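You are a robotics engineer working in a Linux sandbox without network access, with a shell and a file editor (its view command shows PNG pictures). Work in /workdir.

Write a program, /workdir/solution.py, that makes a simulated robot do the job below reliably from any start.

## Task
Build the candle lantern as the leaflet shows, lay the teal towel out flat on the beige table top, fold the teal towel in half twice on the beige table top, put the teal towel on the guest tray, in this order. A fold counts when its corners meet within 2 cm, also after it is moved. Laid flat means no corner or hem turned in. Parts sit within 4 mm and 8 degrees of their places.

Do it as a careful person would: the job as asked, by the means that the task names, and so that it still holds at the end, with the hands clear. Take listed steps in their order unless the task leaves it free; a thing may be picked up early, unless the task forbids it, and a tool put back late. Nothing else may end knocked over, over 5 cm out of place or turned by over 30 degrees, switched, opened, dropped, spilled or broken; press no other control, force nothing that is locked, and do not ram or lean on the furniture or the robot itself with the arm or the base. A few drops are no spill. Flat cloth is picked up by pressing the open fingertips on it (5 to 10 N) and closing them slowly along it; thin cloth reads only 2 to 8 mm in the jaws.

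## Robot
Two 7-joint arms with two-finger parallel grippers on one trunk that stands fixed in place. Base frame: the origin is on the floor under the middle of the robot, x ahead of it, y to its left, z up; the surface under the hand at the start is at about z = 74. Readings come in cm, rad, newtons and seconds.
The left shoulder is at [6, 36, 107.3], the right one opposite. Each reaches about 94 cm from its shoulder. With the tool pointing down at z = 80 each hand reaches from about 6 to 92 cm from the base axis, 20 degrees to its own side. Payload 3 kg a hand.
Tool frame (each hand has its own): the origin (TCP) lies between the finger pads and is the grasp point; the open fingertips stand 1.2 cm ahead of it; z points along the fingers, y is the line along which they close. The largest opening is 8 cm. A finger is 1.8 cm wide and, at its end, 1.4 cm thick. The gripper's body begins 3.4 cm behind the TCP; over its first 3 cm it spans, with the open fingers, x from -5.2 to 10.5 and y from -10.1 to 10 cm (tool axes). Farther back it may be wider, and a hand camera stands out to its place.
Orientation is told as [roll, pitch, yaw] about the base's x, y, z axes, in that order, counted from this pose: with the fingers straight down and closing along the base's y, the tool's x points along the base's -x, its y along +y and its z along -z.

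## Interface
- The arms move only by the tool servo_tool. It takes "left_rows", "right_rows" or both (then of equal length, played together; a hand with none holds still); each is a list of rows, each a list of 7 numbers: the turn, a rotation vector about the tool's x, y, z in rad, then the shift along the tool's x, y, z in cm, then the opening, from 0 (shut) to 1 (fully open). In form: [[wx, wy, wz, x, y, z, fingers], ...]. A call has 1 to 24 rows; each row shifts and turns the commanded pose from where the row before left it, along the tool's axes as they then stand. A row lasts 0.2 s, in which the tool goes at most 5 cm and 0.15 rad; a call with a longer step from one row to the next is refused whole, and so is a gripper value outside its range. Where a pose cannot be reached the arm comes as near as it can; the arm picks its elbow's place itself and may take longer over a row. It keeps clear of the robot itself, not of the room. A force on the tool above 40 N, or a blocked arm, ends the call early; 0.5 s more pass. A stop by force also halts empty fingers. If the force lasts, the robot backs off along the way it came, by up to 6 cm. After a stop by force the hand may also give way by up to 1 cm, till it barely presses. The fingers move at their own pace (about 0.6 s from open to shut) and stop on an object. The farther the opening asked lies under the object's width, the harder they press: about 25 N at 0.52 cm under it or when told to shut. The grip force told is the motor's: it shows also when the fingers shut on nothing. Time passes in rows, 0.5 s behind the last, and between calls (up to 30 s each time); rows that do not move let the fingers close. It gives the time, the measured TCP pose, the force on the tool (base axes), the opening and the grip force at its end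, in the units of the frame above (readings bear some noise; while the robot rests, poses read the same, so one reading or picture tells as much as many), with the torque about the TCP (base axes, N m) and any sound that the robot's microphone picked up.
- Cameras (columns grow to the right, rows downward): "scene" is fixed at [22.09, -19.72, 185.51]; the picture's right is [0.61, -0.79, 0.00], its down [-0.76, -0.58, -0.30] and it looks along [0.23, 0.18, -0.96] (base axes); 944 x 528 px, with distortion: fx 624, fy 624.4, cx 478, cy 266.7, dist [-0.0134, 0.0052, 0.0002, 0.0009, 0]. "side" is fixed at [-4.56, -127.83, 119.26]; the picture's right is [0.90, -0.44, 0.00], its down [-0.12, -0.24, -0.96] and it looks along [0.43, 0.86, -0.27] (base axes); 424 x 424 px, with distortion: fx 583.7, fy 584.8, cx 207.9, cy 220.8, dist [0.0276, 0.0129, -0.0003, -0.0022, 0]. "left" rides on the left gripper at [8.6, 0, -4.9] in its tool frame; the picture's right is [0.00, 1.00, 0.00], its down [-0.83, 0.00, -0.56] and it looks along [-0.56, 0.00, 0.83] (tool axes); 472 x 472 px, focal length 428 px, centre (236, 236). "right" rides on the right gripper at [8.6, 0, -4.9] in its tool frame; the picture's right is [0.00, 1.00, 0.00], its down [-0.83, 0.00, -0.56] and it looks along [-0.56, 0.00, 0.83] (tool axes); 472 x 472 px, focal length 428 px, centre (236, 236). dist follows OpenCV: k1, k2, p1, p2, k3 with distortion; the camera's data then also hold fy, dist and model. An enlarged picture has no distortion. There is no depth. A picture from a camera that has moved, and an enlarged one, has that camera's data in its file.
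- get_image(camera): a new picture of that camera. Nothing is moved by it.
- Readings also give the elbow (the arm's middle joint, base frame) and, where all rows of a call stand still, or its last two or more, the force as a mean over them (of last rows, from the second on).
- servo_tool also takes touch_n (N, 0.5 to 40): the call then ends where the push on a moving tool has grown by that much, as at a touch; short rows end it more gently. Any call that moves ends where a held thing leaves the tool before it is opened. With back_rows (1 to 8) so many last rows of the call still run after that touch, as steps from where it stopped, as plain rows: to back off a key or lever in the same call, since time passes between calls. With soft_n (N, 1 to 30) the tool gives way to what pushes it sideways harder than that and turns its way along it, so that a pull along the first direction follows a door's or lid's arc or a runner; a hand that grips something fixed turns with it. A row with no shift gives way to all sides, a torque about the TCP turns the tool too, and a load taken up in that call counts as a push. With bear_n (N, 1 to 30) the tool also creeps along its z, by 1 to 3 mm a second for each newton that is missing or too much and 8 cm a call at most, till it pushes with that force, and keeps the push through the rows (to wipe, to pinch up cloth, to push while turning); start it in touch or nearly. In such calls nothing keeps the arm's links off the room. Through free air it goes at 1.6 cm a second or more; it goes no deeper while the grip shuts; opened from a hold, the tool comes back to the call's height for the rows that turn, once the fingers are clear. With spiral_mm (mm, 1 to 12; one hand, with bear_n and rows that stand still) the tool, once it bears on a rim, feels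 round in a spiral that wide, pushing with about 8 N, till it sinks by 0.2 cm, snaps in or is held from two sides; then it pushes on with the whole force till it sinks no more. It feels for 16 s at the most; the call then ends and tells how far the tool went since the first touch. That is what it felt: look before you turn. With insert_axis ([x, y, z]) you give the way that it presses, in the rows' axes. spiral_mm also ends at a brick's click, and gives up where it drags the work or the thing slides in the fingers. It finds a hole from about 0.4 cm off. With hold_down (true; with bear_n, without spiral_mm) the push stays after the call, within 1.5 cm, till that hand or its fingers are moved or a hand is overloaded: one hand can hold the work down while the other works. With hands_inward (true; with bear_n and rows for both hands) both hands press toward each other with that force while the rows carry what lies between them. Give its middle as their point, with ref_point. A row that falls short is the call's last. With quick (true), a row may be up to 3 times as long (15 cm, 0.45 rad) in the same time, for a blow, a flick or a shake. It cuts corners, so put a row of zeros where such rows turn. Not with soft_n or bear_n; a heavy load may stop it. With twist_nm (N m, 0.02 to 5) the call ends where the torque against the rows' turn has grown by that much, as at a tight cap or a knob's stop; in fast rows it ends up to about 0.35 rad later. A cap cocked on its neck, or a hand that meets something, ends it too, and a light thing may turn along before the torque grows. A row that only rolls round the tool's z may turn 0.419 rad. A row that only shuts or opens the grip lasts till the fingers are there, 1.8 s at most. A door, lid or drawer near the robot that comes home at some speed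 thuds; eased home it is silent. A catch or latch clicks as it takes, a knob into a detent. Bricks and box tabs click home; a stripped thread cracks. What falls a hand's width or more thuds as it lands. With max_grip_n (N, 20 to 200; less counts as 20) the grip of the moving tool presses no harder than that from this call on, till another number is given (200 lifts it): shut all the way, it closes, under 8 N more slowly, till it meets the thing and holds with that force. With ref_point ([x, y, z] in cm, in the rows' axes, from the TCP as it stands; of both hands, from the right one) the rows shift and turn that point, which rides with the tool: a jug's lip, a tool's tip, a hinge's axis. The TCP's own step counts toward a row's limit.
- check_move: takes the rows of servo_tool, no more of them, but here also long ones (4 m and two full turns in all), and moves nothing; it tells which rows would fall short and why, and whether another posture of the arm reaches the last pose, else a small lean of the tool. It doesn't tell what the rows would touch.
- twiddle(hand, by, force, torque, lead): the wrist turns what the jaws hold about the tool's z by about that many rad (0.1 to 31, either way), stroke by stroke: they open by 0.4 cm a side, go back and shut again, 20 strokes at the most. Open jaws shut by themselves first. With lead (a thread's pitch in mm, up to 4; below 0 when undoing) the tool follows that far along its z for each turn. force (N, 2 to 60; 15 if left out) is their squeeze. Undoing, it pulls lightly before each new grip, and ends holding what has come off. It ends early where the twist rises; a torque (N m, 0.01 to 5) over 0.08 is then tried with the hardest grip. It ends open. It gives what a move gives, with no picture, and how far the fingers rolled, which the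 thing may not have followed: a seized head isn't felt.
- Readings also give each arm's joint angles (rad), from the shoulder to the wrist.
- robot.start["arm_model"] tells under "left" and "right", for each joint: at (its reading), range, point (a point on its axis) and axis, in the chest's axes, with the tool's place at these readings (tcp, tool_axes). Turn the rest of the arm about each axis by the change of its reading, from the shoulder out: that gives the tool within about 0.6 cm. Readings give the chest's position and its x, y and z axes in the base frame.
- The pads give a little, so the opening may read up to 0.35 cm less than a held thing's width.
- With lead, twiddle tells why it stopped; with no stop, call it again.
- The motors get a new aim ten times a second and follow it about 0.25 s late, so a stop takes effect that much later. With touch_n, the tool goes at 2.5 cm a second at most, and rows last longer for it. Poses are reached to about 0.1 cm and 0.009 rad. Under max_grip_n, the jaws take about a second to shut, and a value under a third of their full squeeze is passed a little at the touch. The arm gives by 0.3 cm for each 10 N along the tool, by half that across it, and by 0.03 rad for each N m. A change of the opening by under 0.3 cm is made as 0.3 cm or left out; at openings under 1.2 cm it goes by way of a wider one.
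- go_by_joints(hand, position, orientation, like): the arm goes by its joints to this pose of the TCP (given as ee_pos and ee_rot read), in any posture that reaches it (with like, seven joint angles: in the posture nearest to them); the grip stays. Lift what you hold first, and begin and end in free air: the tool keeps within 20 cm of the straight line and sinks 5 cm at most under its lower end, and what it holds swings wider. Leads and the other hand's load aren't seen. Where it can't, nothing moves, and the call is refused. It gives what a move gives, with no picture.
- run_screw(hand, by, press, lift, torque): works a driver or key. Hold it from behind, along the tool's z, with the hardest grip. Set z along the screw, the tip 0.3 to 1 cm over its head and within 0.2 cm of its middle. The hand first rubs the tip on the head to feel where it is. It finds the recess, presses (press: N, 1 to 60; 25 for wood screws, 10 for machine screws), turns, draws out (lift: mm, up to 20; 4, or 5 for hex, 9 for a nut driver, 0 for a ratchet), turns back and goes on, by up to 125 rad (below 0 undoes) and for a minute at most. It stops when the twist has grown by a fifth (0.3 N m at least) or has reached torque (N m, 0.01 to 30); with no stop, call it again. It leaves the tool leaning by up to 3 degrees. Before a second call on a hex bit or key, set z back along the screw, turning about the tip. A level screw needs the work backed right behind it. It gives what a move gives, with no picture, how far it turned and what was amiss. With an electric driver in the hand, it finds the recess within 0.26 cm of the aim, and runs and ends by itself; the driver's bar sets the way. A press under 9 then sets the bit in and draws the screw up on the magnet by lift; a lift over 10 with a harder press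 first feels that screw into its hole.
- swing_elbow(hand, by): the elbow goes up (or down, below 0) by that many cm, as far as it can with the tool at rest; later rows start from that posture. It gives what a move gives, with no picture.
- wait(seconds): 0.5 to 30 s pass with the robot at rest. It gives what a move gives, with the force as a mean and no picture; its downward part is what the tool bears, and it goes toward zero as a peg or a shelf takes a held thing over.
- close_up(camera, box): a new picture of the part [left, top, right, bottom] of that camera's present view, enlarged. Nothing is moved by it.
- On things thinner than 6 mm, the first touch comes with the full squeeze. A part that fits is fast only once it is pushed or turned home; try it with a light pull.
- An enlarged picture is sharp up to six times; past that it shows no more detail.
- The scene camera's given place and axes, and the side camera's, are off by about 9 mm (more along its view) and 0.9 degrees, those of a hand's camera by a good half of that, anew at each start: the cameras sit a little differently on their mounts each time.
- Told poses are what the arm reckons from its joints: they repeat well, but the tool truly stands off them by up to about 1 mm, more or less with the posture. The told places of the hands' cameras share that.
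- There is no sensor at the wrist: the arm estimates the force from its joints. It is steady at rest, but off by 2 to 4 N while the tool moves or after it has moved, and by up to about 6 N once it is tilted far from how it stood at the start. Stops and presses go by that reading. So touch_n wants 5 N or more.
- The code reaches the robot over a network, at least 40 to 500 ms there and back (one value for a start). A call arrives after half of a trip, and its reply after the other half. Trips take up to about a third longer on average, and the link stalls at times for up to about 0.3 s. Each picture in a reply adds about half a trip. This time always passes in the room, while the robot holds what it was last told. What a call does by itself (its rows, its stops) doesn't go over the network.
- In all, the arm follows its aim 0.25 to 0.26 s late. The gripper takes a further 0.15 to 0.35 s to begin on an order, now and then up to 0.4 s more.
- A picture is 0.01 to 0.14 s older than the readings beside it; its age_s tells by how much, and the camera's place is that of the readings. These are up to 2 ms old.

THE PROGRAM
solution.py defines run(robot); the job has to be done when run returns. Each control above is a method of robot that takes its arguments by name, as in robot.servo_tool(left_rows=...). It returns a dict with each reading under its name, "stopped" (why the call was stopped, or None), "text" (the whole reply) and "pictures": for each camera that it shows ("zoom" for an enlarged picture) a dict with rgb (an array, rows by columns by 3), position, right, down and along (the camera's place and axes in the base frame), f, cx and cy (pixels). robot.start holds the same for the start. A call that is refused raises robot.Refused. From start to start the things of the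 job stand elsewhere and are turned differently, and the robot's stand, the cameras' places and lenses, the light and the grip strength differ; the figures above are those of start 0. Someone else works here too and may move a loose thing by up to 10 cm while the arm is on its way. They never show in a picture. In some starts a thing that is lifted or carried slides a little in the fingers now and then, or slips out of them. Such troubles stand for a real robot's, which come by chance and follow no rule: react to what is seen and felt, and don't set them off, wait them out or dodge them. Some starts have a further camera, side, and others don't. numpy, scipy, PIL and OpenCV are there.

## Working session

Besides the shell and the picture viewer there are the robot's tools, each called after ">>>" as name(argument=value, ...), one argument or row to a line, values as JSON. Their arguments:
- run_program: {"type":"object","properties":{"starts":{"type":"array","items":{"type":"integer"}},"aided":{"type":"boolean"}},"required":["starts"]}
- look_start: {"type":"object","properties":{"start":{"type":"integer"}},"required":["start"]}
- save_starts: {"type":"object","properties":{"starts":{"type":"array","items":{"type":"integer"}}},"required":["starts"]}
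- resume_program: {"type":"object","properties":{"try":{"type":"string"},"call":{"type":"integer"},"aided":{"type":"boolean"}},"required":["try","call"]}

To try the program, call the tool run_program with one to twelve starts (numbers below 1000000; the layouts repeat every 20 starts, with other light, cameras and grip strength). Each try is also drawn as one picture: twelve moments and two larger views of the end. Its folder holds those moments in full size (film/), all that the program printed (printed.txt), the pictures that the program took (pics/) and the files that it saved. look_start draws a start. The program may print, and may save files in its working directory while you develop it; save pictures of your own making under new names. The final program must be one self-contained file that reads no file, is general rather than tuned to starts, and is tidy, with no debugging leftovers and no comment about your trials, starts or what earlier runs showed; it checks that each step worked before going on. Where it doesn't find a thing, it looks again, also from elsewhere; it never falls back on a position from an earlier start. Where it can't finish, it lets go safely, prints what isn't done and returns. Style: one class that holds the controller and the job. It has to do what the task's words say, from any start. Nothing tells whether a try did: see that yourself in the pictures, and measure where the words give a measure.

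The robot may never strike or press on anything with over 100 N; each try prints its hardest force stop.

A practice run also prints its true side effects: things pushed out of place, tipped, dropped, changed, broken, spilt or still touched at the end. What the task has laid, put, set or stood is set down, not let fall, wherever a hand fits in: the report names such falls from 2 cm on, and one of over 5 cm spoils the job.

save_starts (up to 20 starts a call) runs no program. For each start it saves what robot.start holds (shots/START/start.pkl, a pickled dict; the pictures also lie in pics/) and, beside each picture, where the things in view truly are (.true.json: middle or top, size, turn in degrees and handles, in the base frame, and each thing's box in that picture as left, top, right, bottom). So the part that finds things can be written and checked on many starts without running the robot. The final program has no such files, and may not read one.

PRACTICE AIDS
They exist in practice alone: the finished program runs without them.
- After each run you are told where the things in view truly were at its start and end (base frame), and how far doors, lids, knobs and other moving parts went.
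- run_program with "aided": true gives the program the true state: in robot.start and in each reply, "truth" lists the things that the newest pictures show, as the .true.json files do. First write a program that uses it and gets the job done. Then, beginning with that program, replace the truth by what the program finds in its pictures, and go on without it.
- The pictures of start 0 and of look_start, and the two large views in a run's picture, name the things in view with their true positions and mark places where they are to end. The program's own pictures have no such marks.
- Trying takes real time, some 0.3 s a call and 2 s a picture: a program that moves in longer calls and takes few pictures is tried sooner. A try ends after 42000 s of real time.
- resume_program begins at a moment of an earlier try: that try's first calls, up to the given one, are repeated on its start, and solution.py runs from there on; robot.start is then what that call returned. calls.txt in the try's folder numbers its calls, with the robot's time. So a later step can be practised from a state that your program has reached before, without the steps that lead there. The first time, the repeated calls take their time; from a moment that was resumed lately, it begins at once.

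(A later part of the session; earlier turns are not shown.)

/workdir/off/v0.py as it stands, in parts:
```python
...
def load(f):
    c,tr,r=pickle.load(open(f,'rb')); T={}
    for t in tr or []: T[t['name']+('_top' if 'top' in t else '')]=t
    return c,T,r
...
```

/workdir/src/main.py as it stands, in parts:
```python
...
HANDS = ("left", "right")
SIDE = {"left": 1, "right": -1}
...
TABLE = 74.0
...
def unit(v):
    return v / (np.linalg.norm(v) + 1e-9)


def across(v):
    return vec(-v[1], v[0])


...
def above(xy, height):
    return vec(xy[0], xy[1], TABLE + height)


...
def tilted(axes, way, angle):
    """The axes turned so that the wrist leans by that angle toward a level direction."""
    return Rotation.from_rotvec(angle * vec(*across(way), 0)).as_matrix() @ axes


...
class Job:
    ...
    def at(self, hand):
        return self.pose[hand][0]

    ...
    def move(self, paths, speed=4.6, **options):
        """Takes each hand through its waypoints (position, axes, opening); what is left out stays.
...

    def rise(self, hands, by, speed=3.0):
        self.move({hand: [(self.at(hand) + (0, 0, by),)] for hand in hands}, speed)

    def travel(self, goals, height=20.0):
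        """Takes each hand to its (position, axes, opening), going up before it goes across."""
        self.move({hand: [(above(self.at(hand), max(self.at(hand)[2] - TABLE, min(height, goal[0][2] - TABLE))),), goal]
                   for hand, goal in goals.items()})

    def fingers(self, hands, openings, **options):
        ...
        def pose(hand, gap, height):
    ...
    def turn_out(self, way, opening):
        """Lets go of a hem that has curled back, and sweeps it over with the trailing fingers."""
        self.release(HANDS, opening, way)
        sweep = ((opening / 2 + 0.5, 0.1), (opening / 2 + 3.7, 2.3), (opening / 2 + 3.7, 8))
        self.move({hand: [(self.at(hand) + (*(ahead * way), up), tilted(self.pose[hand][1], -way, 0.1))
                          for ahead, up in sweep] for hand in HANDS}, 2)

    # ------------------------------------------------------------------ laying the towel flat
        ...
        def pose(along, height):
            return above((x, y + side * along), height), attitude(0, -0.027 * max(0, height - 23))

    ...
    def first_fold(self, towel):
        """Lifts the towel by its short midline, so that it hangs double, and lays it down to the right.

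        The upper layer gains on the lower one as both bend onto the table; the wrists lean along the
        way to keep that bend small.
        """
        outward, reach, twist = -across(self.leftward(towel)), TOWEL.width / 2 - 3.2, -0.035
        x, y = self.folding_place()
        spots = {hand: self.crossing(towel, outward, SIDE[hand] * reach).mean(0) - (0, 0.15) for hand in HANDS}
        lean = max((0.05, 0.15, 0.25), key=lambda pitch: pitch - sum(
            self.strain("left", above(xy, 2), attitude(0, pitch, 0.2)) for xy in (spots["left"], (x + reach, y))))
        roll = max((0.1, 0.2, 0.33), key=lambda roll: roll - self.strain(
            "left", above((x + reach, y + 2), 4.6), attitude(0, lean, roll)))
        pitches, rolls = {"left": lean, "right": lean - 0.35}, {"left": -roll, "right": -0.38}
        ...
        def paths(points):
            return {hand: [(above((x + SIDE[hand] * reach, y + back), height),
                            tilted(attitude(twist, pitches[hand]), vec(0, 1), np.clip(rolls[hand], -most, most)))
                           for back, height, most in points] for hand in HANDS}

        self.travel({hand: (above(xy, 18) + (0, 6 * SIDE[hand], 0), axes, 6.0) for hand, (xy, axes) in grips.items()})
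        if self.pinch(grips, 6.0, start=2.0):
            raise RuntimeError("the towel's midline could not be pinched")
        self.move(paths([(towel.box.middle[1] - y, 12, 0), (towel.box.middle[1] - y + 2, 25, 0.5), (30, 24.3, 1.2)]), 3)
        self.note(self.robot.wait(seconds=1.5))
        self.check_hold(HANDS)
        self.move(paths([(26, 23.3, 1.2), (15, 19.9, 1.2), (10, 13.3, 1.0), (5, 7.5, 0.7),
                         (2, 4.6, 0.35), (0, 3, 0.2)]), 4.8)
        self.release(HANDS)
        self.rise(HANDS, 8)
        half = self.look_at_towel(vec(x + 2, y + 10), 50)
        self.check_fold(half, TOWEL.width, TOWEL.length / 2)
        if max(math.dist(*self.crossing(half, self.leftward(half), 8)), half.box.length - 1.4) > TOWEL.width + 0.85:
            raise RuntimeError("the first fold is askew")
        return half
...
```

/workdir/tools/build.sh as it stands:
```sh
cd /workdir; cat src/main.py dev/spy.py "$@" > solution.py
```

```bash
cd /workdir; python3 - <<'EOF'
import pickle,glob,numpy as np
from scipy.spatial.transform import Rotation as R
s=pickle.load(open(sorted(glob.glob('shots/*/start.pkl'))[0],'rb')); m=s['arm_model']['right']
P=np.array(m['point']); print(P,m['range'],m['at'],m['tcp'])
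S=P[1]; W=P[5]; E=P[3]; a=np.array(m['axis'][3])
for q in (2.8,2.9,2.95,3.0,3.03):
    w=E+R.from_rotvec(a*(q-m['at'][3])).apply(W-E); print(q,np.linalg.norm(w-S))
EOF
```

```text
[[  6.   -36.     0.  ]
 [  6.   -36.     0.  ]
 [  0.1  -35.89  31.04]
 [  8.2  -36.04  32.58]
 [ 45.34 -36.74  19.82]
 [ 45.34 -36.74  19.82]
 [ 54.13 -36.91   9.12]] [[-2.86234, 2.86234], [-1.72788, 1.72788], [-2.86234, 2.86234], [0.10472, 3.03687], [-2.86234, 2.86234], [-0.57596, 3.12414], [-3.64774, 2.07694]] [-0.01937, -0.1878, 0.00052, 2.30122, 0.00017, 1.02905, -0.01972] [54.12, -36.91, -0.88]
2.8 28.94321150535328
2.9 25.716389745802257
2.95 24.090224086575795
3.0 22.4591952945006
3.03 21.479633223973416
```

```bash
cd /workdir; python3 - <<'EOF'
s=open('src/main.py').read()
def rep(a,b):
    global s
    assert s.count(a)==1,a
    s=s.replace(a,b)
rep('''    def rise(self, hands, by, speed=3.0):
        self.move({hand: [(self.at(hand) + (0, 0, by),)] for hand in hands}, speed)

    def travel(self, goals, height=20.0):
        """Takes each hand to its (position, axes, opening), going up before it goes across."""
        self.move({hand: [(above(self.at(hand), max(self.at(hand)[2] - TABLE, min(height, goal[0][2] - TABLE))),), goal]
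                   for hand, goal in goals.items()})
''','''    def over(self, hand, by):
        """The point so far over a hand; farther from the shoulder where the arm cannot fold so tightly."""
        position, axes = self.pose[hand]
        arm = (position - 20.7 * axes[:, 2])[:2] - (6, 36 * SIDE[hand])
        return position + (*(unit(arm) * np.clip(2 * (32.5 - np.linalg.norm(arm)), 0, by)), by)

    def rise(self, hands, by, speed=3.0):
        self.move({hand: [(self.over(hand, by),)] for hand in hands}, speed)

    def travel(self, goals, height=20.0):
        """Takes each hand to its (position, axes, opening), going up before it goes across."""
        self.move({hand: [(self.over(hand, max(0, min(TABLE + height, goal[0][2]) - self.at(hand)[2])),), goal]
                   for hand, goal in goals.items()})
''')
rep('''        sweep = ((opening / 2 + 0.5, 0.1), (opening / 2 + 3.7, 2.3), (opening / 2 + 3.7, 8))
        self.move({hand: [(self.at(hand) + (*(ahead * way), up), tilted(self.pose[hand][1], -way, 0.1))
                          for ahead, up in sweep] for hand in HANDS}, 2)
''','''        sweep = (opening / 2 + 0.5, 0.1), (opening / 2 + 3.7, 2.3), (opening / 2 + 3.7, 3.3)
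        self.move({hand: [(self.at(hand) + (*(ahead * way), up), tilted(self.pose[hand][1], -way, 0.1))
                          for ahead, up in sweep] for hand in HANDS}, 2)
        self.rise(HANDS, 5)
''')
rep("(30, 24.3, 1.2)]), 3)","(30, 22.9, 1.2)]), 3)")
rep("[(26, 23.3, 1.2), (15, 19.9, 1.2),","[(26, 21.7, 1.2), (15, 20.2, 1.2),")
rep('''        The upper layer gains on the lower one as both bend onto the table; the wrists lean along the
        way to keep that bend small.
''','''        The ends meet the table early and are drawn along it, so that no corner rolls under. The upper
        layer gains on the lower one as both bend; the wrists lean along the way to keep that bend small.
''')
open('src/main.py','w').write(s)
EOF
grep -n "def stretch" -A8 src/main.py; awk 'length>120' src/main.py
```

```text
981:    def stretch(self, span, yaws):
982-        """Lifts the towel with both hands and draws it taut; returns how far apart the hands are."""
983-        bench = self.bench
984-        x = max(bench.near + 23, 53)
985-        self.move({hand: [(above(self.at(hand), max(12, self.at(hand)[2] - TABLE)),),
986-                          (above((x, bench.middle + SIDE[hand] * span / 2), 34), attitude(yaws[hand]))]
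987-                   for hand in HANDS})
988-        for _ in range(3):
989-            self.check_hold(HANDS)
```

```bash
cd /workdir; python3 - <<'EOF'
s=open('src/main.py').read()
def rep(a,b):
    global s
    assert s.count(a)==1,a
    s=s.replace(a,b)
rep('''    def over(self, hand, by):
        """The point so far over a hand; farther from the shoulder where the arm cannot fold so tightly."""
        position, axes = self.pose[hand]
        arm = (position - 20.7 * axes[:, 2])[:2] - (6, 36 * SIDE[hand])
''','''    def over(self, hand, z):
        """The point over a hand at least so high; farther from the shoulder where the arm cannot fold so tightly."""
        position, axes = self.pose[hand]
        arm, by = (position - 20.7 * axes[:, 2])[:2] - (6, 36 * SIDE[hand]), max(0, z - position[2])
''')
rep("[(self.over(hand, by),)]","[(self.over(hand, self.at(hand)[2] + by),)]")
rep('''        self.move({hand: [(self.over(hand, max(0, min(TABLE + height, goal[0][2]) - self.at(hand)[2])),), goal]
                   for hand, goal in goals.items()})
''','''        self.move({hand: [(self.over(hand, min(TABLE + height, goal[0][2])),), goal] for hand, goal in goals.items()})
''')
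rep("[(above(self.at(hand), max(12, self.at(hand)[2] - TABLE)),),","[(self.over(hand, TABLE + 12),),")
rep("(opening / 2 + 3.7, 2.3), (opening / 2 + 3.7, 3.3)","(opening / 2 + 3.7, 2.3)")
rep("        self.rise(HANDS, 5)\n","        self.rise(HANDS, 5.7, 2)\n")
open('src/main.py','w').write(s)
EOF
awk 'length>120' src/main.py; cp src/main.py src/main_v11.py; cp src/main.py solution.py; python3 tools/mock.py 2 | tail -8; python3 tools/mock.py 19 | tail -5; python3 -m pyflakes solution.py 2>&1 | head
cat tools/ends.py
```

```text
The cup stands in its seat.
The candle stands in its seat.
The chimney stands in its seat.
The towel lies flat, 44.6 by 29.6 cm.
The folded towel's corners meet within 1.0 cm.
The folded towel's corners meet within 0.9 cm.
Done: the lantern is built and the folded towel lies on the tray.
The chimney stands in its seat.
The towel lies flat, 44.6 by 29.6 cm.
The folded towel's corners meet within 0.9 cm.
The folded towel's corners meet within 0.9 cm.
Done: the lantern is built and the folded towel lies on the tray.
python3.13: No module named pyflakes
import numpy as np, itertools
E={301:[[57.2,-35.6,76.2],[56.4,-36.4,75.6],[55.8,-36.4,74.9],[56.7,-37.0,77.6]],
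303:[[65.4,-34.7,74.9],[65.8,-35.9,77.6],[66.0,-34.8,75.9],[65.5,-34.7,75.4]],
304:[[52.0,-26.2,76.7],[51.9,-25.7,75.3],[50.6,-25.7,74.9],[52.0,-27.4,77.9]],
305:[[65.5,-28.9,75.4],[65.8,-28.8,76.0],[65.9,-30.3,78.2],[65.4,-29.4,74.9]],
307:[[60.1,-29.9,76.5],[59.8,-30.2,75.5],[59.3,-30.3,74.9],[59.9,-31.1,77.7]],
309:[[60.6,-35.2,74.9],[60.4,-35.8,76.9],[60.8,-34.7,76.4],[60.5,-35.1,75.8]],
311:[[60.6,-24.7,75.6],[60.3,-24.3,76.2],[60.5,-25.6,77.1],[60.6,-25.0,75.0]],
313:[[70.6,-23.7,76.4],[69.7,-23.6,75.8],[68.9,-23.7,74.9],[70.6,-25.1,78.1]],
314:[[70.8,-40.9,75.4],[70.8,-40.8,76.0],[70.8,-42.0,76.9],[70.8,-41.5,74.9]],
315:[[65.2,-26.2,75.4],[65.4,-24.4,75.2],[65.2,-25.4,76.4],[64.7,-26.3,74.9]],
316:[[60.0,-29.0,76.8],[59.5,-28.8,75.5],[59.6,-28.4,74.9],[60.0,-30.0,77.7]],
317:[[61.1,-25.6,75.5],[60.7,-24.9,75.9],[60.5,-26.0,76.8],[61.0,-25.7,74.9]]}
for k,K in E.items():
    K=np.array(K); 
    print(k,'all pairs xy %.2f'%max(np.linalg.norm((a-b)[:2]) for a,b in itertools.combinations(K,2)),
      'neighbours xy %.2f'%max(np.linalg.norm((K[i]-K[i-1])[:2]) for i in range(4)),
      'from mean %.2f'%np.linalg.norm((K-K.mean(0))[:,:2],axis=1).max(),'z span %.1f'%np.ptp(K[:,2]))
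```

>>> run_program(
  starts=[500,502,504,506,508,509,510,512,513,515,518,519],
)

```text
start 500: the program ran to its end; ended at 627 s after 282 calls; force stops 0; side effects: none; picture: runs/050_start500/film.png
truly, at the start (base frame, cm): brass candle cup middle [47.4, 36.3, 75.1], turned 120.0 degrees; votive candle middle [33.4, 17.6, 76.7], turned 42.0 degrees; amber glass chimney middle [50.2, 21.9, 78.2], turned -113.0 degrees; teal towel middle [50.0, -12.5, 76.1], its own corners [[43.2, -10.2, 74.3], [52.0, 0.4, 75.0], [60.7, -22.1, 74.3], [38.8, -16.4, 75.2]], 27% lying open; beige table top top [63.4, -14.0, 74.0], turned -90.0 degrees; guest tray top [46.9, -48.5, 74.6], turned -90.0 degrees; leaflet middle [84.0, 0.4, 87.3], turned -92.0 degrees; guest tray middle [50.4, -48.5, 75.1], turned -90.0 degrees
truly, at the end (base frame, cm): brass candle cup middle [64.0, -48.4, 75.7], turned -10.0 degrees; votive candle middle [64.0, -48.3, 77.7], turned 43.0 degrees; amber glass chimney middle [64.0, -48.4, 79.2], turned -109.0 degrees; teal towel middle [46.5, -47.4, 75.9], its own corners [[57.2, -40.2, 76.3], [57.6, -41.2, 75.4], [57.1, -41.3, 74.9], [56.8, -41.0, 77.9]], 26% lying open; beige table top top [63.4, -14.0, 74.0], turned -90.0 degrees; guest tray top [46.9, -48.5, 74.6], turned -90.0 degrees; guest tray middle [50.4, -48.5, 75.1], turned -90.0 degrees
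The cup stands in its seat.
The candle stands in its seat.
The chimney stands in its seat.
Setback: the towel lies out of reach
The towel lies flat, 44.9 by 30.4 cm.
The folded towel's corners meet within 1.2 cm.
The folded towel's corners meet within 1.6 cm.
Done: the lantern is built and the folded towel lies on the tray.

start 502: the program ran to its end; ended at 661 s after 298 calls; force stops 0; side effects: none; picture: runs/050_start502/film.png
truly, at the start (base frame, cm): brass candle cup middle [40.5, 36.3, 75.1], turned -168.0 degrees; votive candle middle [52.4, 40.1, 76.7], turned -110.0 degrees; amber glass chimney middle [54.3, 27.2, 78.2], turned 126.0 degrees; teal towel middle [45.5, -5.3, 76.0], its own corners [[39.1, -2.5, 74.3], [48.8, 7.4, 74.8], [53.6, -18.0, 74.3], [35.5, -8.2, 76.0]], 29% lying open; beige table top top [58.4, -4.0, 74.0], turned -90.0 degrees; guest tray top [41.9, -38.5, 74.6], turned -90.0 degrees; leaflet middle [75.9, 7.2, 87.3], turned -103.0 degrees; guest tray middle [45.4, -38.5, 75.1], turned -90.0 degrees
truly, at the end (base frame, cm): brass candle cup middle [59.0, -38.4, 75.7], turned -167.0 degrees; votive candle middle [59.1, -38.3, 77.7], turned -53.0 degrees; amber glass chimney middle [58.9, -38.3, 79.2], turned 127.0 degrees; teal towel middle [41.7, -38.9, 75.9], its own corners [[51.4, -30.7, 76.4], [51.6, -31.1, 75.4], [51.3, -31.3, 74.9], [51.2, -31.6, 77.7]], 26% lying open; beige table top top [58.4, -4.0, 74.0], turned -90.0 degrees; guest tray top [41.9, -38.5, 74.6], turned -90.0 degrees; guest tray middle [45.4, -38.5, 75.1], turned -90.0 degrees
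The cup stands in its seat.
The candle stands in its seat.
The chimney stands in its seat.
The towel lies flat, 44.8 by 30.2 cm.
The folded towel's corners meet within 1.2 cm.
The folded towel's corners meet within 1.0 cm.
Done: the lantern is built and the folded towel lies on the tray.

start 504: the program ran to its end; ended at 991 s after 427 calls; force stops 1, the hardest at 40 N; side effects: none; picture: runs/050_start504/film.png
truly, at the start (base frame, cm): brass candle cup middle [37.7, 37.5, 75.1], turned -103.0 degrees; votive candle middle [43.4, 45.9, 76.7], turned -49.0 degrees; amber glass chimney middle [55.9, 36.2, 78.2], turned 3.0 degrees; teal towel middle [41.7, 2.3, 76.0], its own corners [[37.0, 6.9, 74.3], [49.7, 12.5, 74.7], [45.3, -13.3, 74.3], [30.0, 3.9, 74.8]], 29% lying open; beige table top top [58.4, 1.0, 74.0], turned -90.0 degrees; guest tray top [41.9, -33.5, 74.6], turned -90.0 degrees; guest tray middle [45.4, -33.5, 75.1], turned -90.0 degrees; leaflet middle [76.2, 13.8, 87.3], turned -96.0 degrees
truly, at the end (base frame, cm): brass candle cup middle [58.8, -33.5, 75.7], turned -136.0 degrees; votive candle middle [58.8, -33.5, 77.7], turned -49.0 degrees; amber glass chimney middle [58.8, -33.5, 79.2], turned 3.0 degrees; teal towel middle [41.6, -34.1, 75.9], its own corners [[51.4, -27.4, 77.2], [51.8, -26.8, 74.9], [51.9, -26.4, 75.5], [51.7, -26.4, 76.5]], 25% lying open; beige table top top [58.4, 1.0, 74.0], turned -90.0 degrees; guest tray top [41.9, -33.5, 74.6], turned -90.0 degrees; guest tray middle [45.4, -33.5, 75.1], turned -90.0 degrees
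The cup stands in its seat.
The candle stands in its seat.
The chimney stands in its seat.
The towel lies flat, 44.6 by 30.1 cm.
Setback: the towel slipped out of the fingers
Setback: stopped in row 8 (left hand): the force on the tool passed its limit at 40 N (the readings are from after the stop); the commanded pose is now the measured one
The towel lies flat, 44.7 by 29.9 cm.
The folded towel's corners meet within 1.3 cm.
The folded towel's corners meet within 1.1 cm.
Done: the lantern is built and the folded towel lies on the tray.

start 506: the program ran to its end; ended at 705 s after 306 calls; force stops 1, the hardest at 40 N; side effects: none; picture: runs/050_start506/film.png
truly, at the start (base frame, cm): brass candle cup middle [65.6, 37.3, 75.1], turned 106.0 degrees; votive candle middle [69.2, 21.6, 76.7], turned 121.0 degrees; amber glass chimney middle [48.1, 29.2, 78.2], turned 104.0 degrees; teal towel middle [63.7, 0.0, 76.1], its own corners [[60.2, 6.1, 74.3], [74.1, 8.2, 75.3], [62.6, -13.5, 74.3], [52.6, 4.2, 74.4]], 27% lying open; beige table top top [73.4, -4.0, 74.0], turned -90.0 degrees; guest tray top [56.9, -38.5, 74.6], turned -90.0 degrees; guest tray middle [60.4, -38.5, 75.1], turned -90.0 degrees; leaflet middle [87.7, 13.2, 87.3], turned -79.0 degrees
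truly, at the end (base frame, cm): brass candle cup middle [74.0, -38.5, 75.7], turned 105.0 degrees; votive candle middle [74.1, -38.4, 77.7], turned 120.0 degrees; amber glass chimney middle [74.0, -38.4, 79.2], turned 104.0 degrees; teal towel middle [56.0, -37.5, 75.9], its own corners [[66.5, -29.9, 76.4], [66.8, -30.8, 75.5], [66.0, -30.7, 74.9], [65.6, -30.6, 78.3]], 25% lying open; beige table top top [73.4, -4.0, 74.0], turned -90.0 degrees; guest tray top [56.9, -38.5, 74.6], turned -90.0 degrees; guest tray middle [60.5, -38.5, 75.1], turned -90.0 degrees
The cup stands in its seat.
The candle stands in its seat.
Setback: the chimney is no longer where it was
The chimney stands in its seat.
The towel lies flat, 44.9 by 30.3 cm.
The folded towel's corners meet within 1.5 cm.
The folded towel's corners meet within 0.8 cm.
Done: the lantern is built and the folded towel lies on the tray.

start 508: the program ran to its end; ended at 1136 s after 462 calls; force stops 0; side effects: none; picture: runs/050_start508/film.png
truly, at the start (base frame, cm): brass candle cup middle [31.5, 19.7, 75.1], turned 111.0 degrees; votive candle middle [56.5, 39.4, 76.7], turned -72.0 degrees; amber glass chimney middle [45.5, 51.8, 78.2], turned -46.0 degrees; teal towel middle [45.7, 2.8, 75.9], its own corners [[39.6, 6.0, 74.3], [48.4, 15.5, 74.8], [53.3, -9.6, 74.3], [33.1, -0.5, 75.0]], 29% lying open; beige table top top [58.4, 1.0, 74.0], turned -90.0 degrees; guest tray top [41.9, -33.5, 74.6], turned -90.0 degrees; guest tray middle [45.4, -33.5, 75.1], turned -90.0 degrees; leaflet middle [77.2, 6.5, 87.3], turned -101.0 degrees
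truly, at the end (base frame, cm): brass candle cup middle [58.9, -33.5, 75.7], turned 106.0 degrees; votive candle middle [58.9, -33.6, 77.7], turned -73.0 degrees; amber glass chimney middle [58.8, -33.6, 79.2], turned -45.0 degrees; teal towel middle [41.2, -34.3, 75.9], its own corners [[50.9, -25.4, 76.2], [51.1, -26.1, 75.5], [50.7, -26.4, 74.9], [50.1, -26.0, 77.1]], 26% lying open; beige table top top [58.4, 1.0, 74.0], turned -90.0 degrees; guest tray top [41.9, -33.5, 74.6], turned -90.0 degrees; guest tray middle [45.4, -33.5, 75.1], turned -90.0 degrees
The cup stands in its seat.
The candle stands in its seat.
The chimney stands in its seat.
The towel lies flat, 45.4 by 30.2 cm.
Setback: stopped in row 11 (left hand): the arm was blocked (arm near the other arm); the commanded pose is now the measured one
The towel lies flat, 44.8 by 30.3 cm.
The folded towel's corners meet within 1.2 cm.
The folded towel's corners meet within 1.1 cm.
Done: the lantern is built and the folded towel lies on the tray.

start 509: the program ran to its end; ended at 1188 s after 508 calls; force stops 1, the hardest at 40 N; side effects: none; picture: runs/050_start509/film.png
truly, at the start (base frame, cm): brass candle cup middle [56.5, 41.6, 75.1], turned 63.0 degrees; votive candle middle [57.9, 30.3, 76.7], turned 9.0 degrees; amber glass chimney middle [69.7, 27.4, 78.2], turned -159.0 degrees; teal towel middle [54.2, -8.4, 76.1], its own corners [[47.6, -5.0, 74.3], [57.6, 4.5, 75.0], [61.8, -19.8, 74.3], [43.4, -10.6, 75.7]], 29% lying open; beige table top top [68.4, -9.0, 74.0], turned -90.0 degrees; guest tray top [51.9, -43.5, 74.6], turned -90.0 degrees; leaflet middle [80.8, -1.4, 87.3], turned -92.0 degrees; guest tray middle [55.4, -43.5, 75.1], turned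 -90.0 degrees
truly, at the end (base frame, cm): brass candle cup middle [69.0, -43.3, 75.7], turned 119.0 degrees; votive candle middle [69.1, -43.3, 77.7], turned 9.0 degrees; amber glass chimney middle [69.0, -43.3, 79.2], turned -147.0 degrees; teal towel middle [51.6, -44.4, 76.0], its own corners [[62.0, -37.5, 75.5], [61.8, -36.8, 76.0], [61.5, -37.5, 76.9], [61.9, -37.5, 74.9]], 25% lying open; beige table top top [68.4, -9.0, 74.0], turned -90.0 degrees; guest tray top [51.9, -43.4, 74.6], turned -90.0 degrees; guest tray middle [55.4, -43.4, 75.1], turned -90.0 degrees
The cup stands in its seat.
The candle stands in its seat.
The chimney stands in its seat.
The towel lies flat, 44.7 by 30.3 cm.
Setback: the first fold is askew
The towel lies flat, 44.6 by 30.1 cm.
The folded towel's corners meet within 1.5 cm.
The folded towel's corners meet within 1.0 cm.
Done: the lantern is built and the folded towel lies on the tray.

start 510: the program ran to its end; ended at 599 s after 273 calls; force stops 0; side effects: none; picture: runs/050_start510/film.png
truly, at the start (base frame, cm): brass candle cup middle [50.5, 28.9, 75.1], turned -127.0 degrees; votive candle middle [41.0, 12.1, 76.7], turned 88.0 degrees; amber glass chimney middle [61.8, 31.3, 78.2], turned 113.0 degrees; teal towel middle [63.0, -11.5, 76.0], its own corners [[57.1, -7.6, 74.3], [67.6, 0.5, 74.9], [69.1, -24.5, 74.3], [50.4, -13.1, 75.1]], 28% lying open; beige table top top [68.4, -14.0, 74.0], turned -90.0 degrees; guest tray top [51.9, -48.5, 74.6], turned -90.0 degrees; guest tray middle [55.4, -48.5, 75.1], turned -90.0 degrees; leaflet middle [84.4, -2.3, 87.3], turned -86.0 degrees
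truly, at the end (base frame, cm): brass candle cup middle [68.8, -48.4, 75.7], turned -128.0 degrees; votive candle middle [68.8, -48.3, 77.7], turned 86.0 degrees; amber glass chimney middle [69.0, -48.3, 79.2], turned 112.0 degrees; teal towel middle [50.6, -48.4, 76.0], its own corners [[61.1, -41.0, 76.1], [61.4, -41.8, 75.6], [60.9, -41.8, 74.9], [60.1, -41.3, 78.1]], 25% lying open; beige table top top [68.4, -14.0, 74.0], turned -90.0 degrees; guest tray top [51.9, -48.5, 74.6], turned -90.0 degrees; guest tray middle [55.4, -48.5, 75.1], turned -90.0 degrees
The cup stands in its seat.
The candle stands in its seat.
The chimney stands in its seat.
The towel lies flat, 44.6 by 30.2 cm.
The folded towel's corners meet within 1.0 cm.
The folded towel's corners meet within 1.3 cm.
Done: the lantern is built and the folded towel lies on the tray.

start 512: the program ran to its end; ended at 747 s after 336 calls; force stops 0; side effects: none; picture: runs/050_start512/film.png
truly, at the start (base frame, cm): brass candle cup middle [50.3, 28.3, 75.1], turned -128.0 degrees; votive candle middle [53.5, 47.1, 76.7], turned 121.0 degrees; amber glass chimney middle [62.3, 39.9, 78.2], turned 136.0 degrees; teal towel middle [60.5, -1.6, 76.0], its own corners [[54.4, 1.8, 74.3], [64.3, 10.9, 74.8], [69.2, -14.7, 74.3], [48.2, -5.3, 74.6]], 30% lying open; beige table top top [68.4, -4.0, 74.0], turned -90.0 degrees; guest tray top [51.9, -38.5, 74.6], turned -90.0 degrees; guest tray middle [55.4, -38.5, 75.1], turned -90.0 degrees; leaflet middle [86.6, -6.3, 87.3], turned -84.0 degrees
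truly, at the end (base frame, cm): brass candle cup middle [68.9, -38.6, 75.7], turned -134.0 degrees; votive candle middle [68.9, -38.6, 77.7], turned 144.0 degrees; amber glass chimney middle [68.8, -38.7, 79.2], turned 135.0 degrees; teal towel middle [51.2, -38.9, 76.0], its own corners [[61.4, -30.9, 76.1], [61.9, -32.0, 75.4], [61.2, -31.9, 74.9], [61.1, -31.5, 77.4]], 25% lying open; beige table top top [68.4, -4.0, 74.0], turned -90.0 degrees; guest tray top [51.9, -38.5, 74.6], turned -90.0 degrees; guest tray middle [55.4, -38.5, 75.1], turned -90.0 degrees
The cup stands in its seat.
The candle stands in its seat.
The chimney stands in its seat.
The towel lies flat, 44.7 by 30.3 cm.
The folded towel's corners meet within 1.1 cm.
The folded towel's corners meet within 0.9 cm.
Done: the lantern is built and the folded towel lies on the tray.

start 513: the program ran to its end; ended at 1232 s after 504 calls; force stops 0; side effects: none; picture: runs/050_start513/film.png
truly, at the start (base frame, cm): brass candle cup middle [51.8, 30.7, 75.1], turned 144.0 degrees; votive candle middle [63.9, 39.0, 76.7], turned -90.0 degrees; amber glass chimney middle [66.3, 54.0, 78.2], turned -74.0 degrees; teal towel middle [73.6, -1.9, 76.1], its own corners [[69.1, 3.1, 74.3], [79.7, 10.4, 75.8], [79.8, -11.1, 74.3], [61.0, -4.3, 77.3]], 29% lying open; beige table top top [78.4, 1.0, 74.0], turned -90.0 degrees; guest tray top [61.9, -33.5, 74.6], turned -90.0 degrees; guest tray middle [65.4, -33.5, 75.1], turned -90.0 degrees; leaflet middle [90.8, 5.2, 87.3], turned -89.0 degrees
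truly, at the end (base frame, cm): brass candle cup middle [79.0, -33.3, 75.7], turned 149.0 degrees; votive candle middle [79.0, -33.4, 77.7], turned -121.0 degrees; amber glass chimney middle [79.0, -33.3, 79.2], turned -165.0 degrees; teal towel middle [61.1, -32.2, 75.9], its own corners [[71.0, -24.4, 75.4], [71.3, -23.6, 76.4], [70.9, -24.7, 76.7], [70.6, -24.9, 74.9]], 27% lying open; beige table top top [78.4, 1.0, 74.0], turned -90.0 degrees; guest tray top [61.9, -33.3, 74.6], turned -90.0 degrees; guest tray middle [65.5, -33.3, 75.1], turned -90.0 degrees
The cup stands in its seat.
The candle stands in its seat.
Setback: the chimney is no longer where it was
The chimney stands in its seat.
The towel lies flat, 44.8 by 30.1 cm.
Setback: the second fold is askew
The towel lies flat, 44.8 by 30.5 cm.
The folded towel's corners meet within 1.5 cm.
The folded towel's corners meet within 1.6 cm.
Done: the lantern is built and the folded towel lies on the tray.

start 515: the program crashed; ended at 4 s after 4 calls; force stops 0; side effects: none; picture: runs/050_start515/film.png
truly, at the start (base frame, cm): brass candle cup middle [52.6, 32.7, 75.1], turned 36.0 degrees; votive candle middle [59.1, 41.0, 76.7], turned 94.0 degrees; amber glass chimney middle [72.5, 33.5, 78.2], turned -124.0 degrees; teal towel middle [56.8, -3.9, 75.9], its own corners [[50.5, -0.8, 74.3], [60.2, 9.0, 75.1], [65.2, -15.9, 74.3], [43.7, -15.6, 74.3]], 33% lying open; beige table top top [73.4, 1.0, 74.0], turned -90.0 degrees; guest tray top [56.9, -33.5, 74.6], turned -90.0 degrees; guest tray middle [60.4, -33.5, 75.1], turned -90.0 degrees
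truly, at the end (base frame, cm): brass candle cup middle [52.6, 32.7, 75.1], turned 36.0 degrees; votive candle middle [59.1, 41.0, 76.7], turned 94.0 degrees; amber glass chimney middle [72.5, 33.5, 78.2], turned -124.0 degrees; teal towel middle [56.8, -3.9, 75.9], its own corners [[50.5, -0.8, 74.3], [60.2, 9.0, 75.1], [65.2, -15.9, 74.3], [43.7, -15.6, 74.3]], 33% lying open; beige table top top [73.4, 1.0, 74.0], turned -90.0 degrees; guest tray top [56.9, -33.5, 74.6], turned -90.0 degrees
  return _methods._mean(a, axis=axis, dtype=dtype,
  ret = um.true_divide(
Traceback (most recent call last):
  File "solution.py", line 1398, in run
    Job(robot).run()
    ~~~~~~~~~~~~~~^^
  File "solution.py", line 1387, in run
    steps[0][1]()
    ~~~~~~~~~~~^^
  File "solution.py", line 825, in build_lantern
    self.survey()
    ~~~~~~~~~~~^^
  File "solution.py", line 549, in survey
    self.find_edges([self.look("left")])
    ~~~~~~~~~~~~~~~^^^^^^^^^^^^^^^^^^^^^
  File "solution.py", line 435, in find_edges
    self.near = edge(grey[:, GRID_Y > self.tray.middle[1] + 15], 1, GRID_X, -1)
                ~~~~^^^^^^^^^^^^^^^^^^^^^^^^^^^^^^^^^^^^^^^^^^^^^^^^^^^^^^^^^^^
  File "solution.py", line 433, in edge
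    return outward * np.max(outward * places[wood])
                     ~~~~~~^^^^^^^^^^^^^^^^^^^^^^^^
ValueError: zero-size array to reduction operation maximum which has no identity

start 518: the program ran to its end; ended at 685 s after 305 calls; force stops 0; side effects: none; picture: runs/050_start518/film.png
truly, at the start (base frame, cm): brass candle cup middle [45.7, 14.0, 75.1], turned 26.0 degrees; votive candle middle [77.5, 14.0, 76.7], turned 110.0 degrees; amber glass chimney middle [68.1, 30.9, 78.2], turned -30.0 degrees; teal towel middle [64.9, -14.2, 76.1], its own corners [[61.0, -8.5, 74.3], [74.8, -5.3, 75.4], [67.1, -28.9, 74.3], [53.9, -10.4, 75.0]], 28% lying open; beige table top top [73.4, -14.0, 74.0], turned -90.0 degrees; guest tray top [56.9, -48.5, 74.6], turned -90.0 degrees; guest tray middle [60.4, -48.5, 75.1], turned -90.0 degrees; leaflet middle [93.0, -2.0, 87.3], turned -86.0 degrees
truly, at the end (base frame, cm): brass candle cup middle [74.0, -48.5, 75.7], turned 26.0 degrees; votive candle middle [74.1, -48.6, 77.7], turned 111.0 degrees; amber glass chimney middle [73.9, -48.6, 79.2], turned -30.0 degrees; teal towel middle [57.1, -48.3, 75.9], its own corners [[66.0, -39.0, 76.0], [66.4, -39.5, 75.5], [66.0, -39.8, 74.9], [65.3, -39.5, 76.6]], 26% lying open; beige table top top [73.4, -14.0, 74.0], turned -90.0 degrees; guest tray top [56.9, -48.5, 74.6], turned -90.0 degrees; guest tray middle [60.4, -48.5, 75.1], turned -90.0 degrees
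The cup stands in its seat.
The candle stands in its seat.
Setback: the chimney is no longer where it was
The chimney stands in its seat.
The towel lies flat, 44.6 by 30.3 cm.
The folded towel's corners meet within 1.3 cm.
The folded towel's corners meet within 0.8 cm.
Done: the lantern is built and the folded towel lies on the tray.

start 519: the program ran to its end; ended at 767 s after 371 calls; force stops 0; side effects: none; picture: runs/050_start519/film.png
truly, at the start (base frame, cm): brass candle cup middle [56.5, 21.8, 75.1], turned -158.0 degrees; votive candle middle [41.8, 36.7, 76.7], turned 57.0 degrees; amber glass chimney middle [40.6, 22.6, 78.2], turned -159.0 degrees; teal towel middle [54.9, -3.3, 76.2], its own corners [[48.2, -1.8, 74.3], [55.8, 9.7, 75.1], [65.3, -12.2, 74.3], [44.4, -7.7, 75.3]], 27% lying open; beige table top top [63.4, -9.0, 74.0], turned -90.0 degrees; guest tray top [46.9, -43.5, 74.6], turned -90.0 degrees; guest tray middle [50.4, -43.5, 75.1], turned -90.0 degrees; leaflet middle [77.7, -0.1, 87.3], turned -102.0 degrees
truly, at the end (base frame, cm): brass candle cup middle [64.0, -43.3, 75.7], turned 166.0 degrees; votive candle middle [64.1, -43.3, 77.7], turned 11.0 degrees; amber glass chimney middle [64.1, -43.3, 79.2], turned -160.0 degrees; teal towel middle [46.6, -43.4, 75.9], its own corners [[57.2, -37.6, 77.7], [57.5, -37.9, 75.1], [58.1, -37.6, 75.7], [57.9, -37.2, 77.0]], 25% lying open; beige table top top [63.4, -9.0, 74.0], turned -90.0 degrees; guest tray top [46.9, -43.4, 74.6], turned -90.0 degrees; guest tray middle [50.4, -43.4, 75.1], turned -90.0 degrees
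The cup stands in its seat.
The candle stands in its seat.
The chimney stands in its seat.
Setback: a tip of the towel could not be pinched
The towel lies flat, 44.6 by 30.1 cm.
The folded towel's corners meet within 1.5 cm.
The folded towel's corners meet within 0.9 cm.
Done: the lantern is built and the folded towel lies on the tray.
```

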